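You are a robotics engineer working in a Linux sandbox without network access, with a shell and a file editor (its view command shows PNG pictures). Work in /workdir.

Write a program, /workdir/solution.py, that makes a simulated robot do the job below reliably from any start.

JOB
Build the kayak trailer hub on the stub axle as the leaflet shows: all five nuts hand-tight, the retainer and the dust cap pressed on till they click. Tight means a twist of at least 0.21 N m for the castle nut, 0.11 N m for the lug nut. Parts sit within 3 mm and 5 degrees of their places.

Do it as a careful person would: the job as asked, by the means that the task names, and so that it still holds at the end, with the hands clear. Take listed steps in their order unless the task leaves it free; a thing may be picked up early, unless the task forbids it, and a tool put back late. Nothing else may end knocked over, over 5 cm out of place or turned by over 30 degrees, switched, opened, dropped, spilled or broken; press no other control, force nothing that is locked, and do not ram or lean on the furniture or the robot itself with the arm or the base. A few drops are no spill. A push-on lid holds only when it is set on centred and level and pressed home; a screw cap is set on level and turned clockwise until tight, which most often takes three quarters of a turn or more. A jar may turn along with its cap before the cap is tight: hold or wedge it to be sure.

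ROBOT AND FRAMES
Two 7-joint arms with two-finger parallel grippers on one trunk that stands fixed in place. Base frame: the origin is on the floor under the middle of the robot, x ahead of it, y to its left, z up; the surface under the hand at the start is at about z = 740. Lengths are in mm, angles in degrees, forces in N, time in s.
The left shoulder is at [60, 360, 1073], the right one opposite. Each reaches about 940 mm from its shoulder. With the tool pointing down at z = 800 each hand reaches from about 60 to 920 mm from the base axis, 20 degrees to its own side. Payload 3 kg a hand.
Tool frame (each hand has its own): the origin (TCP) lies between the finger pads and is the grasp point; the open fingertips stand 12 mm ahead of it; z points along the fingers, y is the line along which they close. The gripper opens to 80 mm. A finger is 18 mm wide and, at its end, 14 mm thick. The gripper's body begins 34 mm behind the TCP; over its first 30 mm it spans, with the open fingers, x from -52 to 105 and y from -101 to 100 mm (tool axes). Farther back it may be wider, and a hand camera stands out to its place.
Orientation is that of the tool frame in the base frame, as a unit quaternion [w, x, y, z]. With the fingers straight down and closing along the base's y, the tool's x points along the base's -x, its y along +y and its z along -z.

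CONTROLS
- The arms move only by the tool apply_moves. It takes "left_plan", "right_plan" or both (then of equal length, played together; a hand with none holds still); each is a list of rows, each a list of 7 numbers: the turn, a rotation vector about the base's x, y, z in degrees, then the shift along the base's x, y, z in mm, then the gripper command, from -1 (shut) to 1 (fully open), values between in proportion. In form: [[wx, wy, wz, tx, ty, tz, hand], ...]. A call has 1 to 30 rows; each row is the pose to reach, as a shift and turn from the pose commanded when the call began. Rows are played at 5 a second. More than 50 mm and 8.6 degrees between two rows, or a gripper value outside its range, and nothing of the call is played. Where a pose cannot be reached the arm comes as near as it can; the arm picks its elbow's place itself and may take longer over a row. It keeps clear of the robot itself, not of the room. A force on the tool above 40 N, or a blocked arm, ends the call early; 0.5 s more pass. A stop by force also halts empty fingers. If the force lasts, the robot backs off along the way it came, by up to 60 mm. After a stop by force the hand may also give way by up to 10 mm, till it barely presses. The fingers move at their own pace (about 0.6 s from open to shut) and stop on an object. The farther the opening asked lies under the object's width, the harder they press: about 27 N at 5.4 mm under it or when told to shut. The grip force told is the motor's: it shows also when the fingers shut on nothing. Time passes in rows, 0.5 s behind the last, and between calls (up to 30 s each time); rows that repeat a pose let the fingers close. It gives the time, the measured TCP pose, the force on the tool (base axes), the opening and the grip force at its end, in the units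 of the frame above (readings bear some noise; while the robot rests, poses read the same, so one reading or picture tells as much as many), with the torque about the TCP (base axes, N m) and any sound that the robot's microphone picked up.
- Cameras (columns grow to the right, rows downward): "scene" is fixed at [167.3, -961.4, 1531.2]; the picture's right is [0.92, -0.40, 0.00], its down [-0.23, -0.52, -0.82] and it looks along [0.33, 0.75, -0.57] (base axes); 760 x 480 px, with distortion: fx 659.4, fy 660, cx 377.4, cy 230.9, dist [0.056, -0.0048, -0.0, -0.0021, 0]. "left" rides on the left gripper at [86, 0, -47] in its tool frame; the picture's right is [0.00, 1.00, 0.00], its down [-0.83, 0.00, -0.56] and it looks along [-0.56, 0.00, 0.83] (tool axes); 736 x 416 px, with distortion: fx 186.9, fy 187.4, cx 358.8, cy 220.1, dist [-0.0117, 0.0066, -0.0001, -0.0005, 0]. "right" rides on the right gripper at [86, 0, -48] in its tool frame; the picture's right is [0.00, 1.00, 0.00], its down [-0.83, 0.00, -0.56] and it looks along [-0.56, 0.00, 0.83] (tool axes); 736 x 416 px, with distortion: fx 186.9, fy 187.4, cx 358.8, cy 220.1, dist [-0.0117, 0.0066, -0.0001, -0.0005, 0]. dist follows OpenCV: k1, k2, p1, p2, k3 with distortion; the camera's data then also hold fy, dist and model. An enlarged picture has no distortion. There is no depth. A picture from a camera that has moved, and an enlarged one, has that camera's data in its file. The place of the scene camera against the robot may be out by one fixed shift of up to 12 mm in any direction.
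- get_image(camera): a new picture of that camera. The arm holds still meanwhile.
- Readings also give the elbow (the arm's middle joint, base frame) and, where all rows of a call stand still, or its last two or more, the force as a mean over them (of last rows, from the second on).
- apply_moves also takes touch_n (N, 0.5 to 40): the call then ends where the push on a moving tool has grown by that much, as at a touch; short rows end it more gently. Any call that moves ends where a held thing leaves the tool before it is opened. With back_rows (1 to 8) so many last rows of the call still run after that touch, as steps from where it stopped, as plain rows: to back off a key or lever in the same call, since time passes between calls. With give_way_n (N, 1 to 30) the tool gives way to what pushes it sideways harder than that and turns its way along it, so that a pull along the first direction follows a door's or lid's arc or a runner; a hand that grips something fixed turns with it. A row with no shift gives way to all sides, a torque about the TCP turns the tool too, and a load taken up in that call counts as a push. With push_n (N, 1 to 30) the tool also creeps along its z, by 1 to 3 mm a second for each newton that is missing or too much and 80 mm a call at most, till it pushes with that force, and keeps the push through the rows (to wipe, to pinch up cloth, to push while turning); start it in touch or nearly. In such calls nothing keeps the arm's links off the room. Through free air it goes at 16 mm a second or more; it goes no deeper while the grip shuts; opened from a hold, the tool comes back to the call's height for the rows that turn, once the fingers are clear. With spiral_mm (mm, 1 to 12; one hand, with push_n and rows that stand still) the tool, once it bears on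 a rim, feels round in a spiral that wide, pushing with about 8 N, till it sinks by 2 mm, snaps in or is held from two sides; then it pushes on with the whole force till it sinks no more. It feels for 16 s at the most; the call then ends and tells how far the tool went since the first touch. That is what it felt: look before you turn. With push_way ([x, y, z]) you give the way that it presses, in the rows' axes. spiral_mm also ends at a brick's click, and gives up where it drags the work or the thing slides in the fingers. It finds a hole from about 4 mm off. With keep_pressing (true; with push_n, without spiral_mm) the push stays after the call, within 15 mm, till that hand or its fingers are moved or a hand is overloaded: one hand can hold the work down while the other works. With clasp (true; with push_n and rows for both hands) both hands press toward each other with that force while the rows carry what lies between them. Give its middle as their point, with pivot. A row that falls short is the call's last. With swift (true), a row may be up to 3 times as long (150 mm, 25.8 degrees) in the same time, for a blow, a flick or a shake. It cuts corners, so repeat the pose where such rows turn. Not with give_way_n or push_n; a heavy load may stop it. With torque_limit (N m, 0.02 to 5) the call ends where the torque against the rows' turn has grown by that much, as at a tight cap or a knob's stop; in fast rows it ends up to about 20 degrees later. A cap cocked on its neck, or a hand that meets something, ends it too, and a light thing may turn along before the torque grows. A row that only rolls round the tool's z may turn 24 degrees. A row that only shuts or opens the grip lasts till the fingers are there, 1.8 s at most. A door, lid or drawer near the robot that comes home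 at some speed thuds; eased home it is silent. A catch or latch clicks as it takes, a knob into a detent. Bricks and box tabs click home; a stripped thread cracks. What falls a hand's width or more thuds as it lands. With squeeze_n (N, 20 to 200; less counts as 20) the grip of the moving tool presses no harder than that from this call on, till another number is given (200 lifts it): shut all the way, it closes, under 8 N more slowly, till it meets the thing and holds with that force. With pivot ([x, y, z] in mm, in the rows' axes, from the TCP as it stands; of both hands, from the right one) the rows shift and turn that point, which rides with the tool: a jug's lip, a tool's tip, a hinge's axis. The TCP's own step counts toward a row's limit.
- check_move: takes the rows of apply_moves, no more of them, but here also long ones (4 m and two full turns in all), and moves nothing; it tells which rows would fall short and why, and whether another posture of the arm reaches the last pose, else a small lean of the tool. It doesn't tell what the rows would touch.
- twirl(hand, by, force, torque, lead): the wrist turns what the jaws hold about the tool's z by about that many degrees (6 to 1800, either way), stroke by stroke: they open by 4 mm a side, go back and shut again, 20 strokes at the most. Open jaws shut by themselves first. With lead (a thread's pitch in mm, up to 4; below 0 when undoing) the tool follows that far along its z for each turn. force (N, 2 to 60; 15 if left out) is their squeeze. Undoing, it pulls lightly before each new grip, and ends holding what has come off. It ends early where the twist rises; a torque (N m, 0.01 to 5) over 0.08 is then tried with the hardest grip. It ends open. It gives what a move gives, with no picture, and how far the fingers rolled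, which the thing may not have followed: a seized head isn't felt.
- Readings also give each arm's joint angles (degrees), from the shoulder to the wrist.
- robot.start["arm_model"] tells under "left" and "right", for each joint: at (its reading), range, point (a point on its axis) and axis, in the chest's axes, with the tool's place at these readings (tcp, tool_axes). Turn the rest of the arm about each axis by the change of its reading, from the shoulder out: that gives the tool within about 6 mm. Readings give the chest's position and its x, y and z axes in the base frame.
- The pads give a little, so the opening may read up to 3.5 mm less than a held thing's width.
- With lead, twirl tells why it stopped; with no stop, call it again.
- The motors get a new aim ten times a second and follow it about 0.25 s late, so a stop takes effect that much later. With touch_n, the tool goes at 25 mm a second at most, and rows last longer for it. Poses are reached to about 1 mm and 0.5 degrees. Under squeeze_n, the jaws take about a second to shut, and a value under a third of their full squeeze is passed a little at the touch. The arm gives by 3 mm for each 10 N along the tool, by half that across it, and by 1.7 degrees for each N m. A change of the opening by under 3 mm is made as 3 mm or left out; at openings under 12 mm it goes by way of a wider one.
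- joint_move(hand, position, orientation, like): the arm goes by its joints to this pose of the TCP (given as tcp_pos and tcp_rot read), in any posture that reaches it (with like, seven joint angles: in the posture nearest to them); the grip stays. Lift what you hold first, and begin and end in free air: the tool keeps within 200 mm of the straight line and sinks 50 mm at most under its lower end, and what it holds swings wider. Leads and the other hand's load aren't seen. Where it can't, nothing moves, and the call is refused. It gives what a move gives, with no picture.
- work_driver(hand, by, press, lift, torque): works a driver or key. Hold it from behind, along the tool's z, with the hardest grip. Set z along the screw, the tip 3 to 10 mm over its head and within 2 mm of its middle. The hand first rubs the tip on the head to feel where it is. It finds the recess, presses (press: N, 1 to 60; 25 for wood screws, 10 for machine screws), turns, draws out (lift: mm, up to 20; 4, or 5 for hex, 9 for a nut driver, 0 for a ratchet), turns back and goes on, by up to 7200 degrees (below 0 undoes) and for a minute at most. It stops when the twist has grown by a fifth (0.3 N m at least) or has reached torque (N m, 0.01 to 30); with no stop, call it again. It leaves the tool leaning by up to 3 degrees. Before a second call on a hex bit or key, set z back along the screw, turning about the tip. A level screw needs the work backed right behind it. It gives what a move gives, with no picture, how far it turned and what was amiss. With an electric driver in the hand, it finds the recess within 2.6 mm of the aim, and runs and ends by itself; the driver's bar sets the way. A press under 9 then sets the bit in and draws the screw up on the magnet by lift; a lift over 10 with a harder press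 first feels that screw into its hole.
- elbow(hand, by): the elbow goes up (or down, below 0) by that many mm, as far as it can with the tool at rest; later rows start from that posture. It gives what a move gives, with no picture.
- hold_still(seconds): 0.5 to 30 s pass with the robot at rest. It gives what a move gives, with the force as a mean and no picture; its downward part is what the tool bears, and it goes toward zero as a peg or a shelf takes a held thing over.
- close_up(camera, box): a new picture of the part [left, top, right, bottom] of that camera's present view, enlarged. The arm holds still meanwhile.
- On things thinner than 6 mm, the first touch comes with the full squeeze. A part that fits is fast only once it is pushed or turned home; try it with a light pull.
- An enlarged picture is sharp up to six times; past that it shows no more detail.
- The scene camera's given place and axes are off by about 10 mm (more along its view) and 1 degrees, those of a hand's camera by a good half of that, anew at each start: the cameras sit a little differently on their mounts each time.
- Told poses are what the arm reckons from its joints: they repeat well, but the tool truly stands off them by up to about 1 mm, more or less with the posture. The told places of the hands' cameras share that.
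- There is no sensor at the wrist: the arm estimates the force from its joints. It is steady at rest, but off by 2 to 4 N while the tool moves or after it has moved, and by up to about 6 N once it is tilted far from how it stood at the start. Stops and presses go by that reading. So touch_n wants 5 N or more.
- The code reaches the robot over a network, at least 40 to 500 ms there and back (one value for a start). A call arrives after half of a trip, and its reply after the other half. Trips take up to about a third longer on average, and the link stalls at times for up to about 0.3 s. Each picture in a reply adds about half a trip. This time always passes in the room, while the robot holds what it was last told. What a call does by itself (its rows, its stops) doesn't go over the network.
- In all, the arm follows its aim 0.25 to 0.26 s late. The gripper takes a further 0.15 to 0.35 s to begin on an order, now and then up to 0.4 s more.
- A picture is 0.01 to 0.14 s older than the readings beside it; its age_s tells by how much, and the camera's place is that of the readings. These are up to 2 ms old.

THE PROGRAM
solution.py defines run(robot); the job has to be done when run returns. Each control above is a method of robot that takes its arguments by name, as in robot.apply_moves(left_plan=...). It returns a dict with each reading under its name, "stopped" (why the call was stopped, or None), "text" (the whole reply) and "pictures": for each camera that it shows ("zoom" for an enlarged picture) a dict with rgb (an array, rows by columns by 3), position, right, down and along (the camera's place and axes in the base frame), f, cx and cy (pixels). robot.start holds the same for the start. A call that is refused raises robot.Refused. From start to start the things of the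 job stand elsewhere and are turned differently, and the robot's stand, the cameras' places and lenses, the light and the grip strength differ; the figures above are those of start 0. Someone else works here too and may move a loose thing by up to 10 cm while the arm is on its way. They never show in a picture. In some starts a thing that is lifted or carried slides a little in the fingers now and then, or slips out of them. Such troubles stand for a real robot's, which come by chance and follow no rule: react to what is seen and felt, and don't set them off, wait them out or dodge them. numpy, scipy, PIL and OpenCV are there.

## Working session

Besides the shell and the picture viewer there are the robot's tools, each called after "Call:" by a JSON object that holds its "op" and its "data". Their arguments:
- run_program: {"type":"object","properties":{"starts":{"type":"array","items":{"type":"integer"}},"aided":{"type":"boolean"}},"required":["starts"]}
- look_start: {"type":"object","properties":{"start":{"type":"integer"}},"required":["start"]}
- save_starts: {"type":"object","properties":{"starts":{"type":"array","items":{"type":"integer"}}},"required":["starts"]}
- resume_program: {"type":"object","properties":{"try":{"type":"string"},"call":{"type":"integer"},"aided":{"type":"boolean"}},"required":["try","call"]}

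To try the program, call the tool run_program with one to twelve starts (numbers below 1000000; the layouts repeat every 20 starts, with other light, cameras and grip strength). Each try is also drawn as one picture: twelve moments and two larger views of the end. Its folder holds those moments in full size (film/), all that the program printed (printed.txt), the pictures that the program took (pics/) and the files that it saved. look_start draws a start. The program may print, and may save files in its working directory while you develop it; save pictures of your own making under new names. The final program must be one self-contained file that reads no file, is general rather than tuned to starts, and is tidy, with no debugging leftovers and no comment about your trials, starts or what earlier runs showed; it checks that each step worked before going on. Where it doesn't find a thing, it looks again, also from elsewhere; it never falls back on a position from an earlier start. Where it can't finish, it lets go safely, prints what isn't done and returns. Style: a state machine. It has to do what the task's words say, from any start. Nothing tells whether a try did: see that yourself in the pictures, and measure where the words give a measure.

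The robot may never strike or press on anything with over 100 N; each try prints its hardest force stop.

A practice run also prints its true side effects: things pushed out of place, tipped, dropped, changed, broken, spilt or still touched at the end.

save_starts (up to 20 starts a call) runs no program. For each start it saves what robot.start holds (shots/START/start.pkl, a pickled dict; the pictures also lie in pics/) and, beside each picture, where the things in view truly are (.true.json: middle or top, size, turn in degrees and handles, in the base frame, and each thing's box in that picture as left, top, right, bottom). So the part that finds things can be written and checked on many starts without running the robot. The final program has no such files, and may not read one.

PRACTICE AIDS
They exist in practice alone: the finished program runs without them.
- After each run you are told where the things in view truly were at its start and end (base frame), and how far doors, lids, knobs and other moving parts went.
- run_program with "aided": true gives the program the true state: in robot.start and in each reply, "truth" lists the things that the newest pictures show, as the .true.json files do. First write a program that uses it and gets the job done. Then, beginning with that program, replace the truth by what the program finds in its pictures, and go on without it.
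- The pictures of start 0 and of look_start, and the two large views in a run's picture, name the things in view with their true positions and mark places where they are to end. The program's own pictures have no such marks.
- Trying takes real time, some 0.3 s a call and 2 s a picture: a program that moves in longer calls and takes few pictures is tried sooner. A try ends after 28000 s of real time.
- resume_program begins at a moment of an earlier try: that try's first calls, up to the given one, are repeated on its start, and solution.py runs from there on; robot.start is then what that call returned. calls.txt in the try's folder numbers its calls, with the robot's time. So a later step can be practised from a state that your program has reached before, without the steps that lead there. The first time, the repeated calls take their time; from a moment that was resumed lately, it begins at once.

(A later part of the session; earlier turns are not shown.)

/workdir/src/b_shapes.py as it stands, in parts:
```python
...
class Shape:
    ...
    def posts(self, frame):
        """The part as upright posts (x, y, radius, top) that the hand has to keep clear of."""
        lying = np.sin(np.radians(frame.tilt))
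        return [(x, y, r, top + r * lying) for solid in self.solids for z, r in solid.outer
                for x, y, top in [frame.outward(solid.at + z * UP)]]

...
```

View /tmp/m.png

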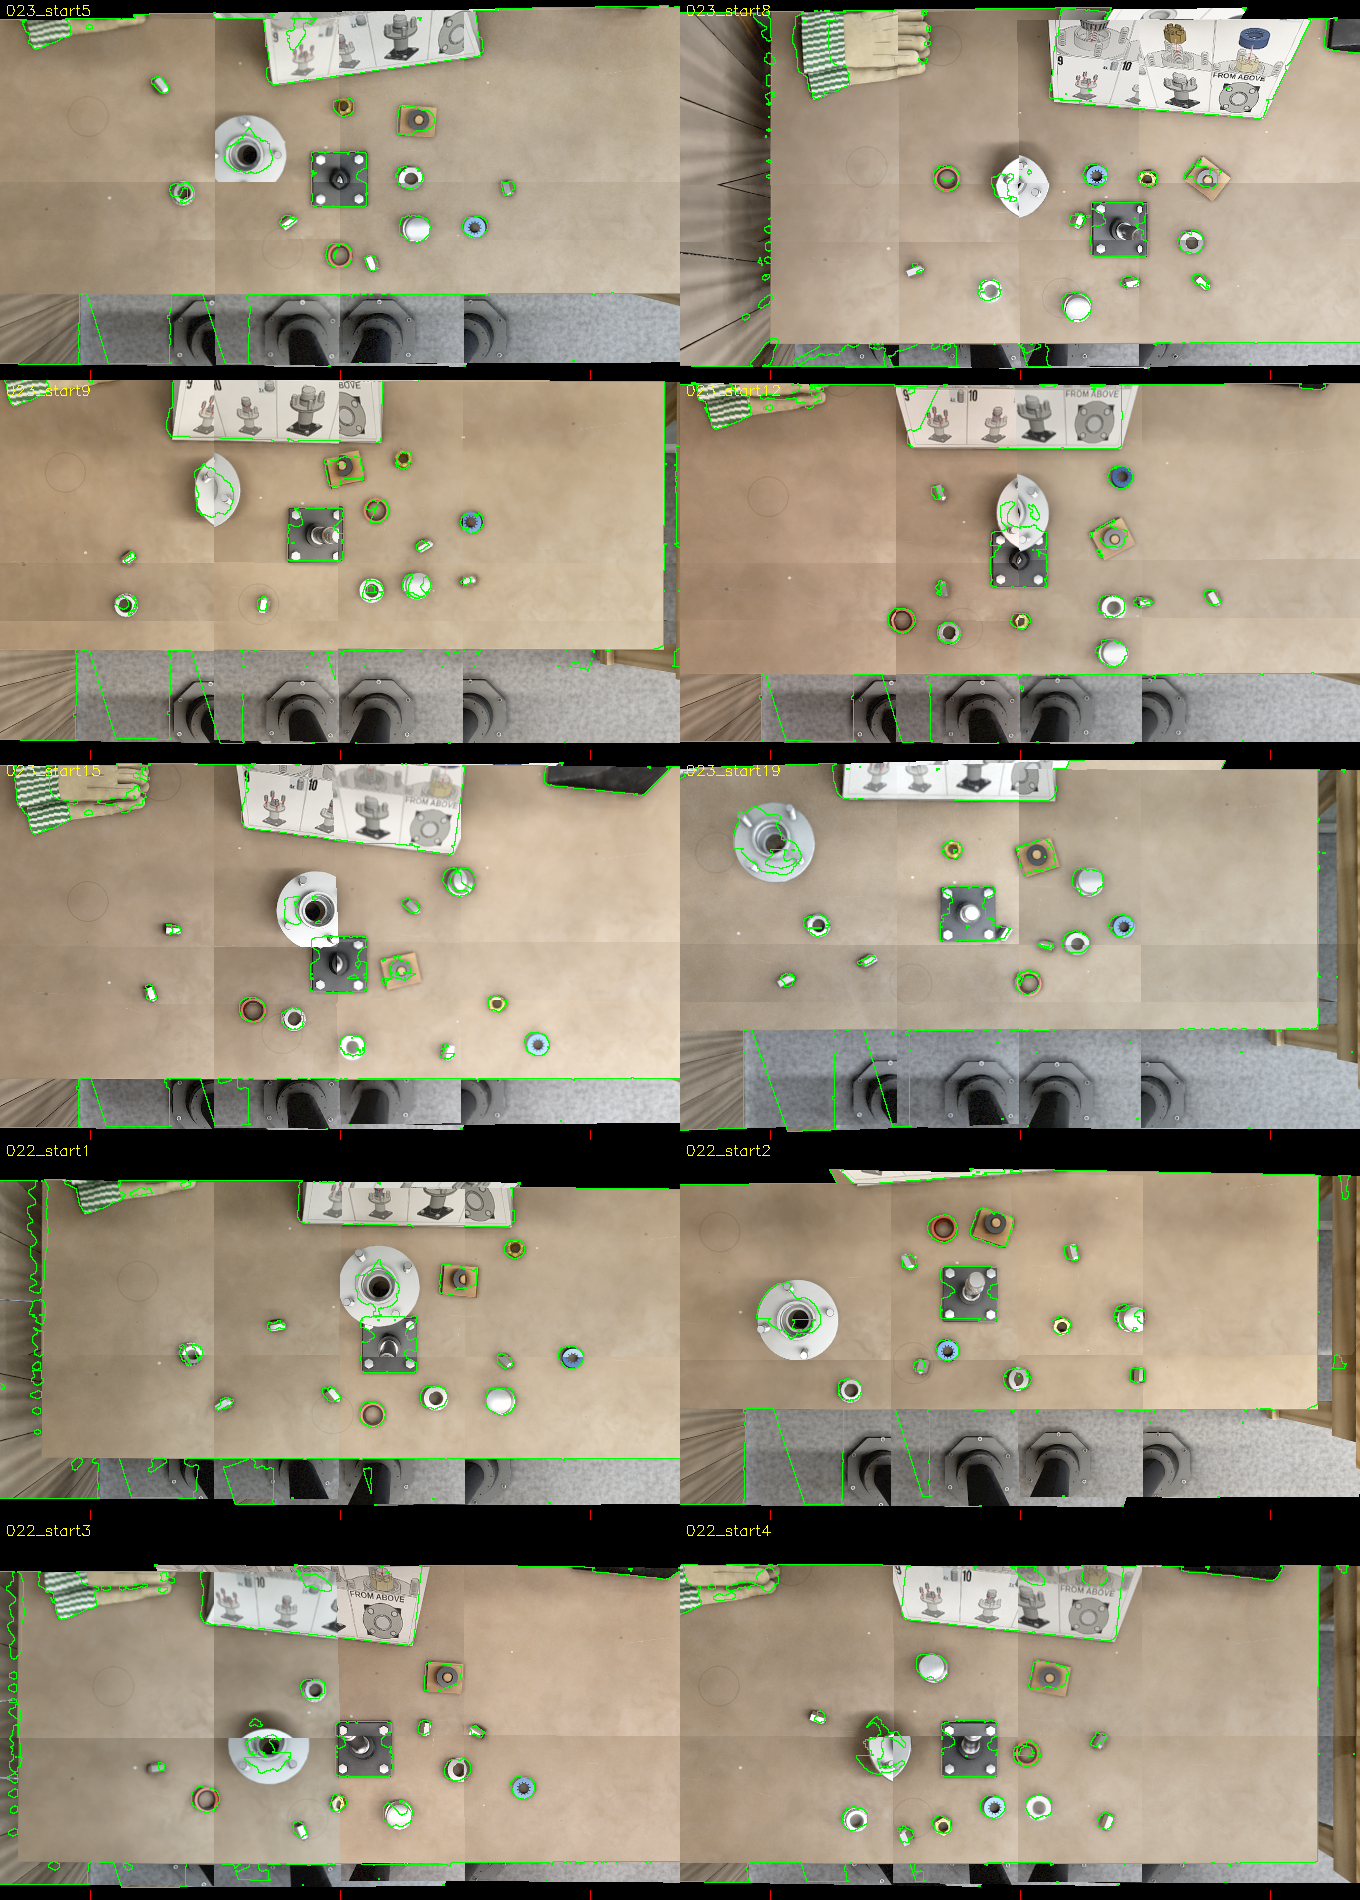

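```bash
cd /workdir && python3 /tmp/t5.py | tail -14; grep -h -o "'heard[^]]*" runs/01[68]*/printed.txt | head; grep -h -o "stopped[^]]*" runs/0*/printed.txt | sed 's/[0-9.]\+/N/g' | sort | uniq -c | sort -rn | head -20; cat runs/021*/printed.txt | tail -22 | cut -c1-260; ls runs/021*; cat runs/021*/solution.py 2>/dev/null | tail -30
```

```text
none 9 None [764. -42. 744.] r 10 lug [0.44 0.96 0.8 ]
none 9 None [394. 166. 744.] r 26 lug [0.41 0.93 0.16]
r red blue score in cover other margin
seal 34 [23.97  0.24 -0.4   0.85  0.94  0.85  0.29  0.39] [27.57  0.83  0.12  0.97  1.    0.98  0.52  0.64]
bup 28 [11.59 -0.13 -0.12  0.45  0.48  0.81  0.35  0.03] [25.2   0.1   0.53  0.93  1.    1.    0.63  0.48]
lug 139 [ 6.39 -0.18 -0.03  0.29  0.36  0.3   0.19  0.01] [19.99  0.24  0.56  0.88  1.    1.    0.46  0.63]
none 156 [ 6.39 -0.28 -0.45  0.07  0.12  0.09  0.    0.  ] [62.    0.26  0.54  0.67  1.    1.    0.    0.  ]
hub 13 [77.49 -0.22  0.4   0.49  0.95  0.74  0.16  0.28] [80.29 -0.17  0.52  0.77  1.    0.99  0.24  0.54]
ret 27 [22.39 -0.26  0.66  0.54  0.99  0.52  0.4  -0.  ] [24.77 -0.07  1.42  0.93  1.    0.96  0.71  0.35]
wstand 31 [ 9.99 -0.05 -0.31  0.16  0.63  0.3   0.24 -0.22] [33.97  0.22  0.51  0.92  1.    0.89  0.78  0.54]
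axle 30 [46.   -0.19  0.42  0.37  0.54  0.78  0.11  0.25] [58.   -0.14  0.49  0.68  1.    1.    0.2   0.51]
bdown 33 [ 9.99 -0.11  0.2   0.13  0.51  0.31  0.22 -0.09] [33.56  0.06  0.49  0.91  1.    1.    0.5   0.47]
castle 26 [15.18 -0.01 -0.71  0.56  0.88  0.82  0.35  0.11] [19.58  0.3   0.19  0.91  1.    0.96  0.6   0.44]
cap 28 [24.77 -0.16  0.31  0.33  0.94  0.78  0.23  0.02] [30.37 -0.04  0.49  0.99  0.99  0.96  0.41  0.7 ]
'heard: snap'
'heard: snap'
      8 stopped}")
      7 stopped in row N (right hand): the force on the tool changed by as much as was asked; the commanded pose now lies on the row's line, as far along as the tool got"
      6 stopped in row N (right hand): the force on the tool changed by as much as was asked; the commanded pose now lies on the row's line, as far along as the tool got
      3 stopped in row N (right hand): the torque grew by the amount asked; th 
      2 stopped in row N (right hand): the force on the tool passed its limit at N N (the readings are from after the stop); the commanded pose is now the measured one
      2 stopped in row N (left hand): the force on the tool passed its limit at N N (the readings are from after the stop); the commanded pose is now the measured one
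      1 stopped: the twist at the wrist rose to the torque asked for'
      1 stopped: the jaws are shut, and hold nothing'
      1 stopped: the grip shut on nothing'
      1 stopped: it has come off its thread and is still held'
      1 stopped': None, 'text': 'right hand would fall short: row N, N (row N: the arm is stretched; short by N mm and N degrees; another posture of the arm reaches the last pose)', 'right hand would fall short': 'row N, N (row N: the arm is stretched; short by N mm and N degrees; another posture of the arm reaches the last pose)', 'pictures': {}}
      1 stopped', 'text', 'time_s', 'left_tcp_pos', 'left_tcp_rot', 'left_wrist_force', 'left_wrist_torque', 'left_finger_gap', 'left_grip_force', 'left_joint angles', 'left_elbow', 'right_tcp_pos', 'right_tcp_rot', 'right_wrist_force', 'right_wrist_torque', 'right_finger_gap', 'right_grip_force', 'right_joint angles', 'right_elbow', 'chest position', 'chest axes', 'truth', 'pictures', 'arm_model'
      1 stopped', 'text', 'taken', 'pictures'
      1 stopped in row N (right hand): the force on the tool passed its limit at N N (the readings are from after the stop); the commanded pose is now the measured one'
      1 stopped in row N (left hand): the force on the tool changed by as much as was asked; the commanded pose now lies on the row's line, as far along as the tool got"
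9 yaw 67.6 [611.1, -32.8, 864.7] [0.0, 1.8, -1.6] 0.0 0.16 18.6 stopped in row 3 (right hand): the torque grew by the amount asked; th 
   TRUE lug nut [611.0, -32.0, 857.0] yaw -142.0 tilt 0 [842.0, 872.0]
  yaw 66.6 [-3.1, 2.4, -0.3] 0.26 18.6  
  yaw 65.2 [-1.2, 4.2, 0.0] 0.33 18.6  
  yaw 63.9 [-5.8, 3.5, -0.6] 0.41 18.6  
  yaw 62.4 [-4.9, 6.1, -0.2] 0.45 18.6  
   TRUE lug nut [609.0, -29.0, 857.0] yaw -146.0 tilt 0 [842.0, 872.0]
  yaw 60.9 [-5.7, 6.1, 0.7] 0.5 19.0  
  yaw 59.5 [-7.7, 4.2, 1.2] 0.49 19.4  
  yaw 57.9 [-8.5, 3.6, 1.8] 0.49 19.4  
  yaw 56.5 [-8.6, 3.3, 1.3] 0.46 19.8  
   TRUE lug nut [609.0, -29.0, 857.0] yaw -146.0 tilt 0 [842.0, 872.0]
  yaw 53.3 [-9.7, -0.1, 1.8] 0.38 20.1  
  yaw 50.2 [-8.7, 3.5, 0.8] 0.35 20.5  
  yaw 47.0 [-8.6, 4.3, 1.0] 0.36 20.9  
  yaw 44.1 [-7.8, 4.9, 0.7] 0.29 21.3  
   TRUE lug nut [610.0, -30.0, 857.0] yaw -144.0 tilt 0 [842.0, 872.0]
  yaw 41.0 [-5.8, 4.1, 0.0] 0.29 21.3  
  yaw 37.9 [-4.9, 4.5, 0.0] 0.19 21.3  
  yaw 34.6 [-4.1, 2.8, -0.2] 0.07 21.3  
  yaw 31.9 [-2.8, 5.0, -0.5] 0.0 21.3  
   TRUE lug nut [611.0, -32.0, 857.0] yaw -142.0 tilt 0 [842.0, 872.0]
calls.txt
film
film.png
log.pkl
pics
printed.txt
solution.py
    t=frame_of(pose_at([0,0,0],yaw,lean)); return pose_at(np.array([*xy,z])-t.rot@held.pos,yaw,lean)
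def side_look(a,z,half=45,tag='side',lean=-25,yaw=0):
    P=np.array([*AX,z]); t=frame_of(pose_at([0,0,0],yaw,lean))@a.mount
    a.go(at_height(a.pose,max(a.pose[2],950))); a.go(pose_at(P-t.axis*230-t.pos,yaw,lean),rest=3); v=a.look(P,half,tag); a.go(raised(a.pose,60)); return v
TIP=Shape([Solid([(120,10),(135.5,10),(138,8)],soft=(120,))])
def flipped(xy,h): return Frame(np.array([*xy,740.+h]),turn('x',180))
def tip(a,yaw=0,z=915):
    a.go(at_height(a.pose,960),pose_at([*AX,960],yaw),pose_at([*AX,z],yaw),rest=3)
    v=a.look([*AX,865],45,'axle'); m=fit(v,HUB,[upright(AX,772,0)],(2,2,1),[2,2,1,1,1,3],[(AXLE,upright(AX,740))]); print('hub',fmt(m))
    m=fit(a.look([*AX,872],18,'tip'),TIP,[upright(AX,740)],(2,2,0),[2,2,.2,.01,.01,.01]); print('tip',fmt(m)); return m.frame.pos[:2]
def run(robot):
    try: body(robot)
    finally: save()
def body(robot):
    L,R=setup(robot)
    a=R; p=a.pose.copy(); p[3:]=[75,0,0]; e=a.pose.copy(); stops=0
    for k in range(24):
        a.play([e]+[e+(p-e)*(i+1)/3 for i in range(3)]+[p,p,p],[27]*5+[0,0]); t0=a.reading('wrist_torque')[2]
        fw=[p-[0,0,.25*(i+1)/6,10*(i+1),0,0] for i in range(6)]
        s=a.play(fw+fw[-1:],torque_limit=0.3); r=a.reply
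        print(k,'yaw %.1f'%a.measured()[3],r['right_tcp_pos'],r['right_wrist_force'],t0,r['right_wrist_torque'][2],r['right_finger_gap'],(s or '')[:70],r.get('heard',''))
        if s or k%6==5: truth(robot,'lug',cam='right')
        e=a.pose.copy(); stops+=bool(s)
        if stops==2: break
        p=raised(p,-.25)
    for k in range(16):
        s=a.play([a.pose-[0,0,0,1.5 if k<8 else 3,0,0]]*2); r=a.reply
        print('  yaw %.1f'%a.measured()[3],r['right_wrist_force'],r['right_wrist_torque'][2],r['right_finger_gap'],(s or '')[:70],r.get('heard',''))
        if k%4==3: truth(robot,'lug',cam='right')
        if a.pose[3]<5: break
```

```bash
cd /workdir
python3 - <<'E'
import pickle
s=pickle.load(open('/workdir/shots/0/start.pkl','rb'))
print([k for k in s]); print([ (j['at'],j['range']) for j in s['arm_model']['left']['joints']] if 'joints' in s['arm_model']['left'] else s['arm_model']['left'])
E
grep -h -i "short" runs/0*/printed.txt | cut -c1-330 | head -8
```

```text
['stopped', 'text', 'time_s', 'left_tcp_pos', 'left_tcp_rot', 'left_wrist_force', 'left_wrist_torque', 'left_finger_gap', 'left_grip_force', 'left_joint angles', 'left_elbow', 'right_tcp_pos', 'right_tcp_rot', 'right_wrist_force', 'right_wrist_torque', 'right_finger_gap', 'right_grip_force', 'right_joint angles', 'right_elbow', 'chest position', 'chest axes', 'pictures', 'arm_model']
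{'at': [14.57, 13.01, 5.14, 88.47, -1.19, 78.56, 19.8], 'range': [[-164.0, 164.0], [-99.0, 99.0], [-164.0, 164.0], [6.0, 174.0], [-164.0, 164.0], [-33.0, 179.0], [-209.0, 119.0]], 'point': [[60.0, 360.0, 0.0], [60.0, 360.0, 0.0], [128.9, 342.1, 307.9], [204.5, 314.8, 289.4], [574.6, 183.4, 294.2], [574.6, 183.4, 294.2], [657.4, 153.6, 187.2]], 'axis': [[0.0, 0.0, -1.0], [0.2515, 0.9679, 0.0], [-0.2179, 0.0566, -0.9743], [0.3349, 0.942, -0.0202], [-0.9222, 0.3321, 0.1981], [0.3389, 0.9408, 0.0003], [-0.0003, -0.0002, 1.0]], 'slides': [False, False, False, False, False, False, False], 'tcp': [657.4, 153.6, 87.2], 'tool_axes': [[-1.0, 0.0001, -0.0003], [0.0001, 1.0, 0.0002], [0.0003, 0.0002, -1.0]]}
{'stopped': None, 'text': 'right hand would fall short: row 1, 2 (row 1: the arm is stretched; short by 239.0 mm and 0.0 degrees; another posture of the arm reaches the last pose)', 'right hand would fall short': 'row 1, 2 (row 1: the arm is stretched; short by 239.0 mm and 0.0 degrees; another posture of the arm reaches the las
SHORT [ 850.39151514 -109.82548449 1032.8       ] [-51.79151514  32.62548449 -14.6       ] ['time_s: 36.0']
SHORT [ 721.72  100.   1074.2 ] [  56.68 -135.7   -43.2 ] ['time_s: 38.7']
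SHORT [ 789.97450835   70.02549165 1016.24      ] [ -13.07450835 -102.02549165   14.26      ] ['time_s: 41.2']
SHORT [ 840.85615665  108.57013073 1032.8       ] [ -64.75615665 -139.77013073   -2.5       ] ['time_s: 43.6']
SHORT [ 865.86058908    0.         1036.89538282] [-89.56058908 -31.1         -6.89538282] ['time_s: 46.0']
SHORT [ 749.755       102.61171395 1010.05153069] [-5.50000000e-02 -8.75117140e+01  1.48469308e-01] ['time_s: 56.4']
SHORT [ 842.19978125  -90.27696109 1055.86337903] [-92.59978125 104.87696109 -45.66337903] ['time_s: 58.8']
```

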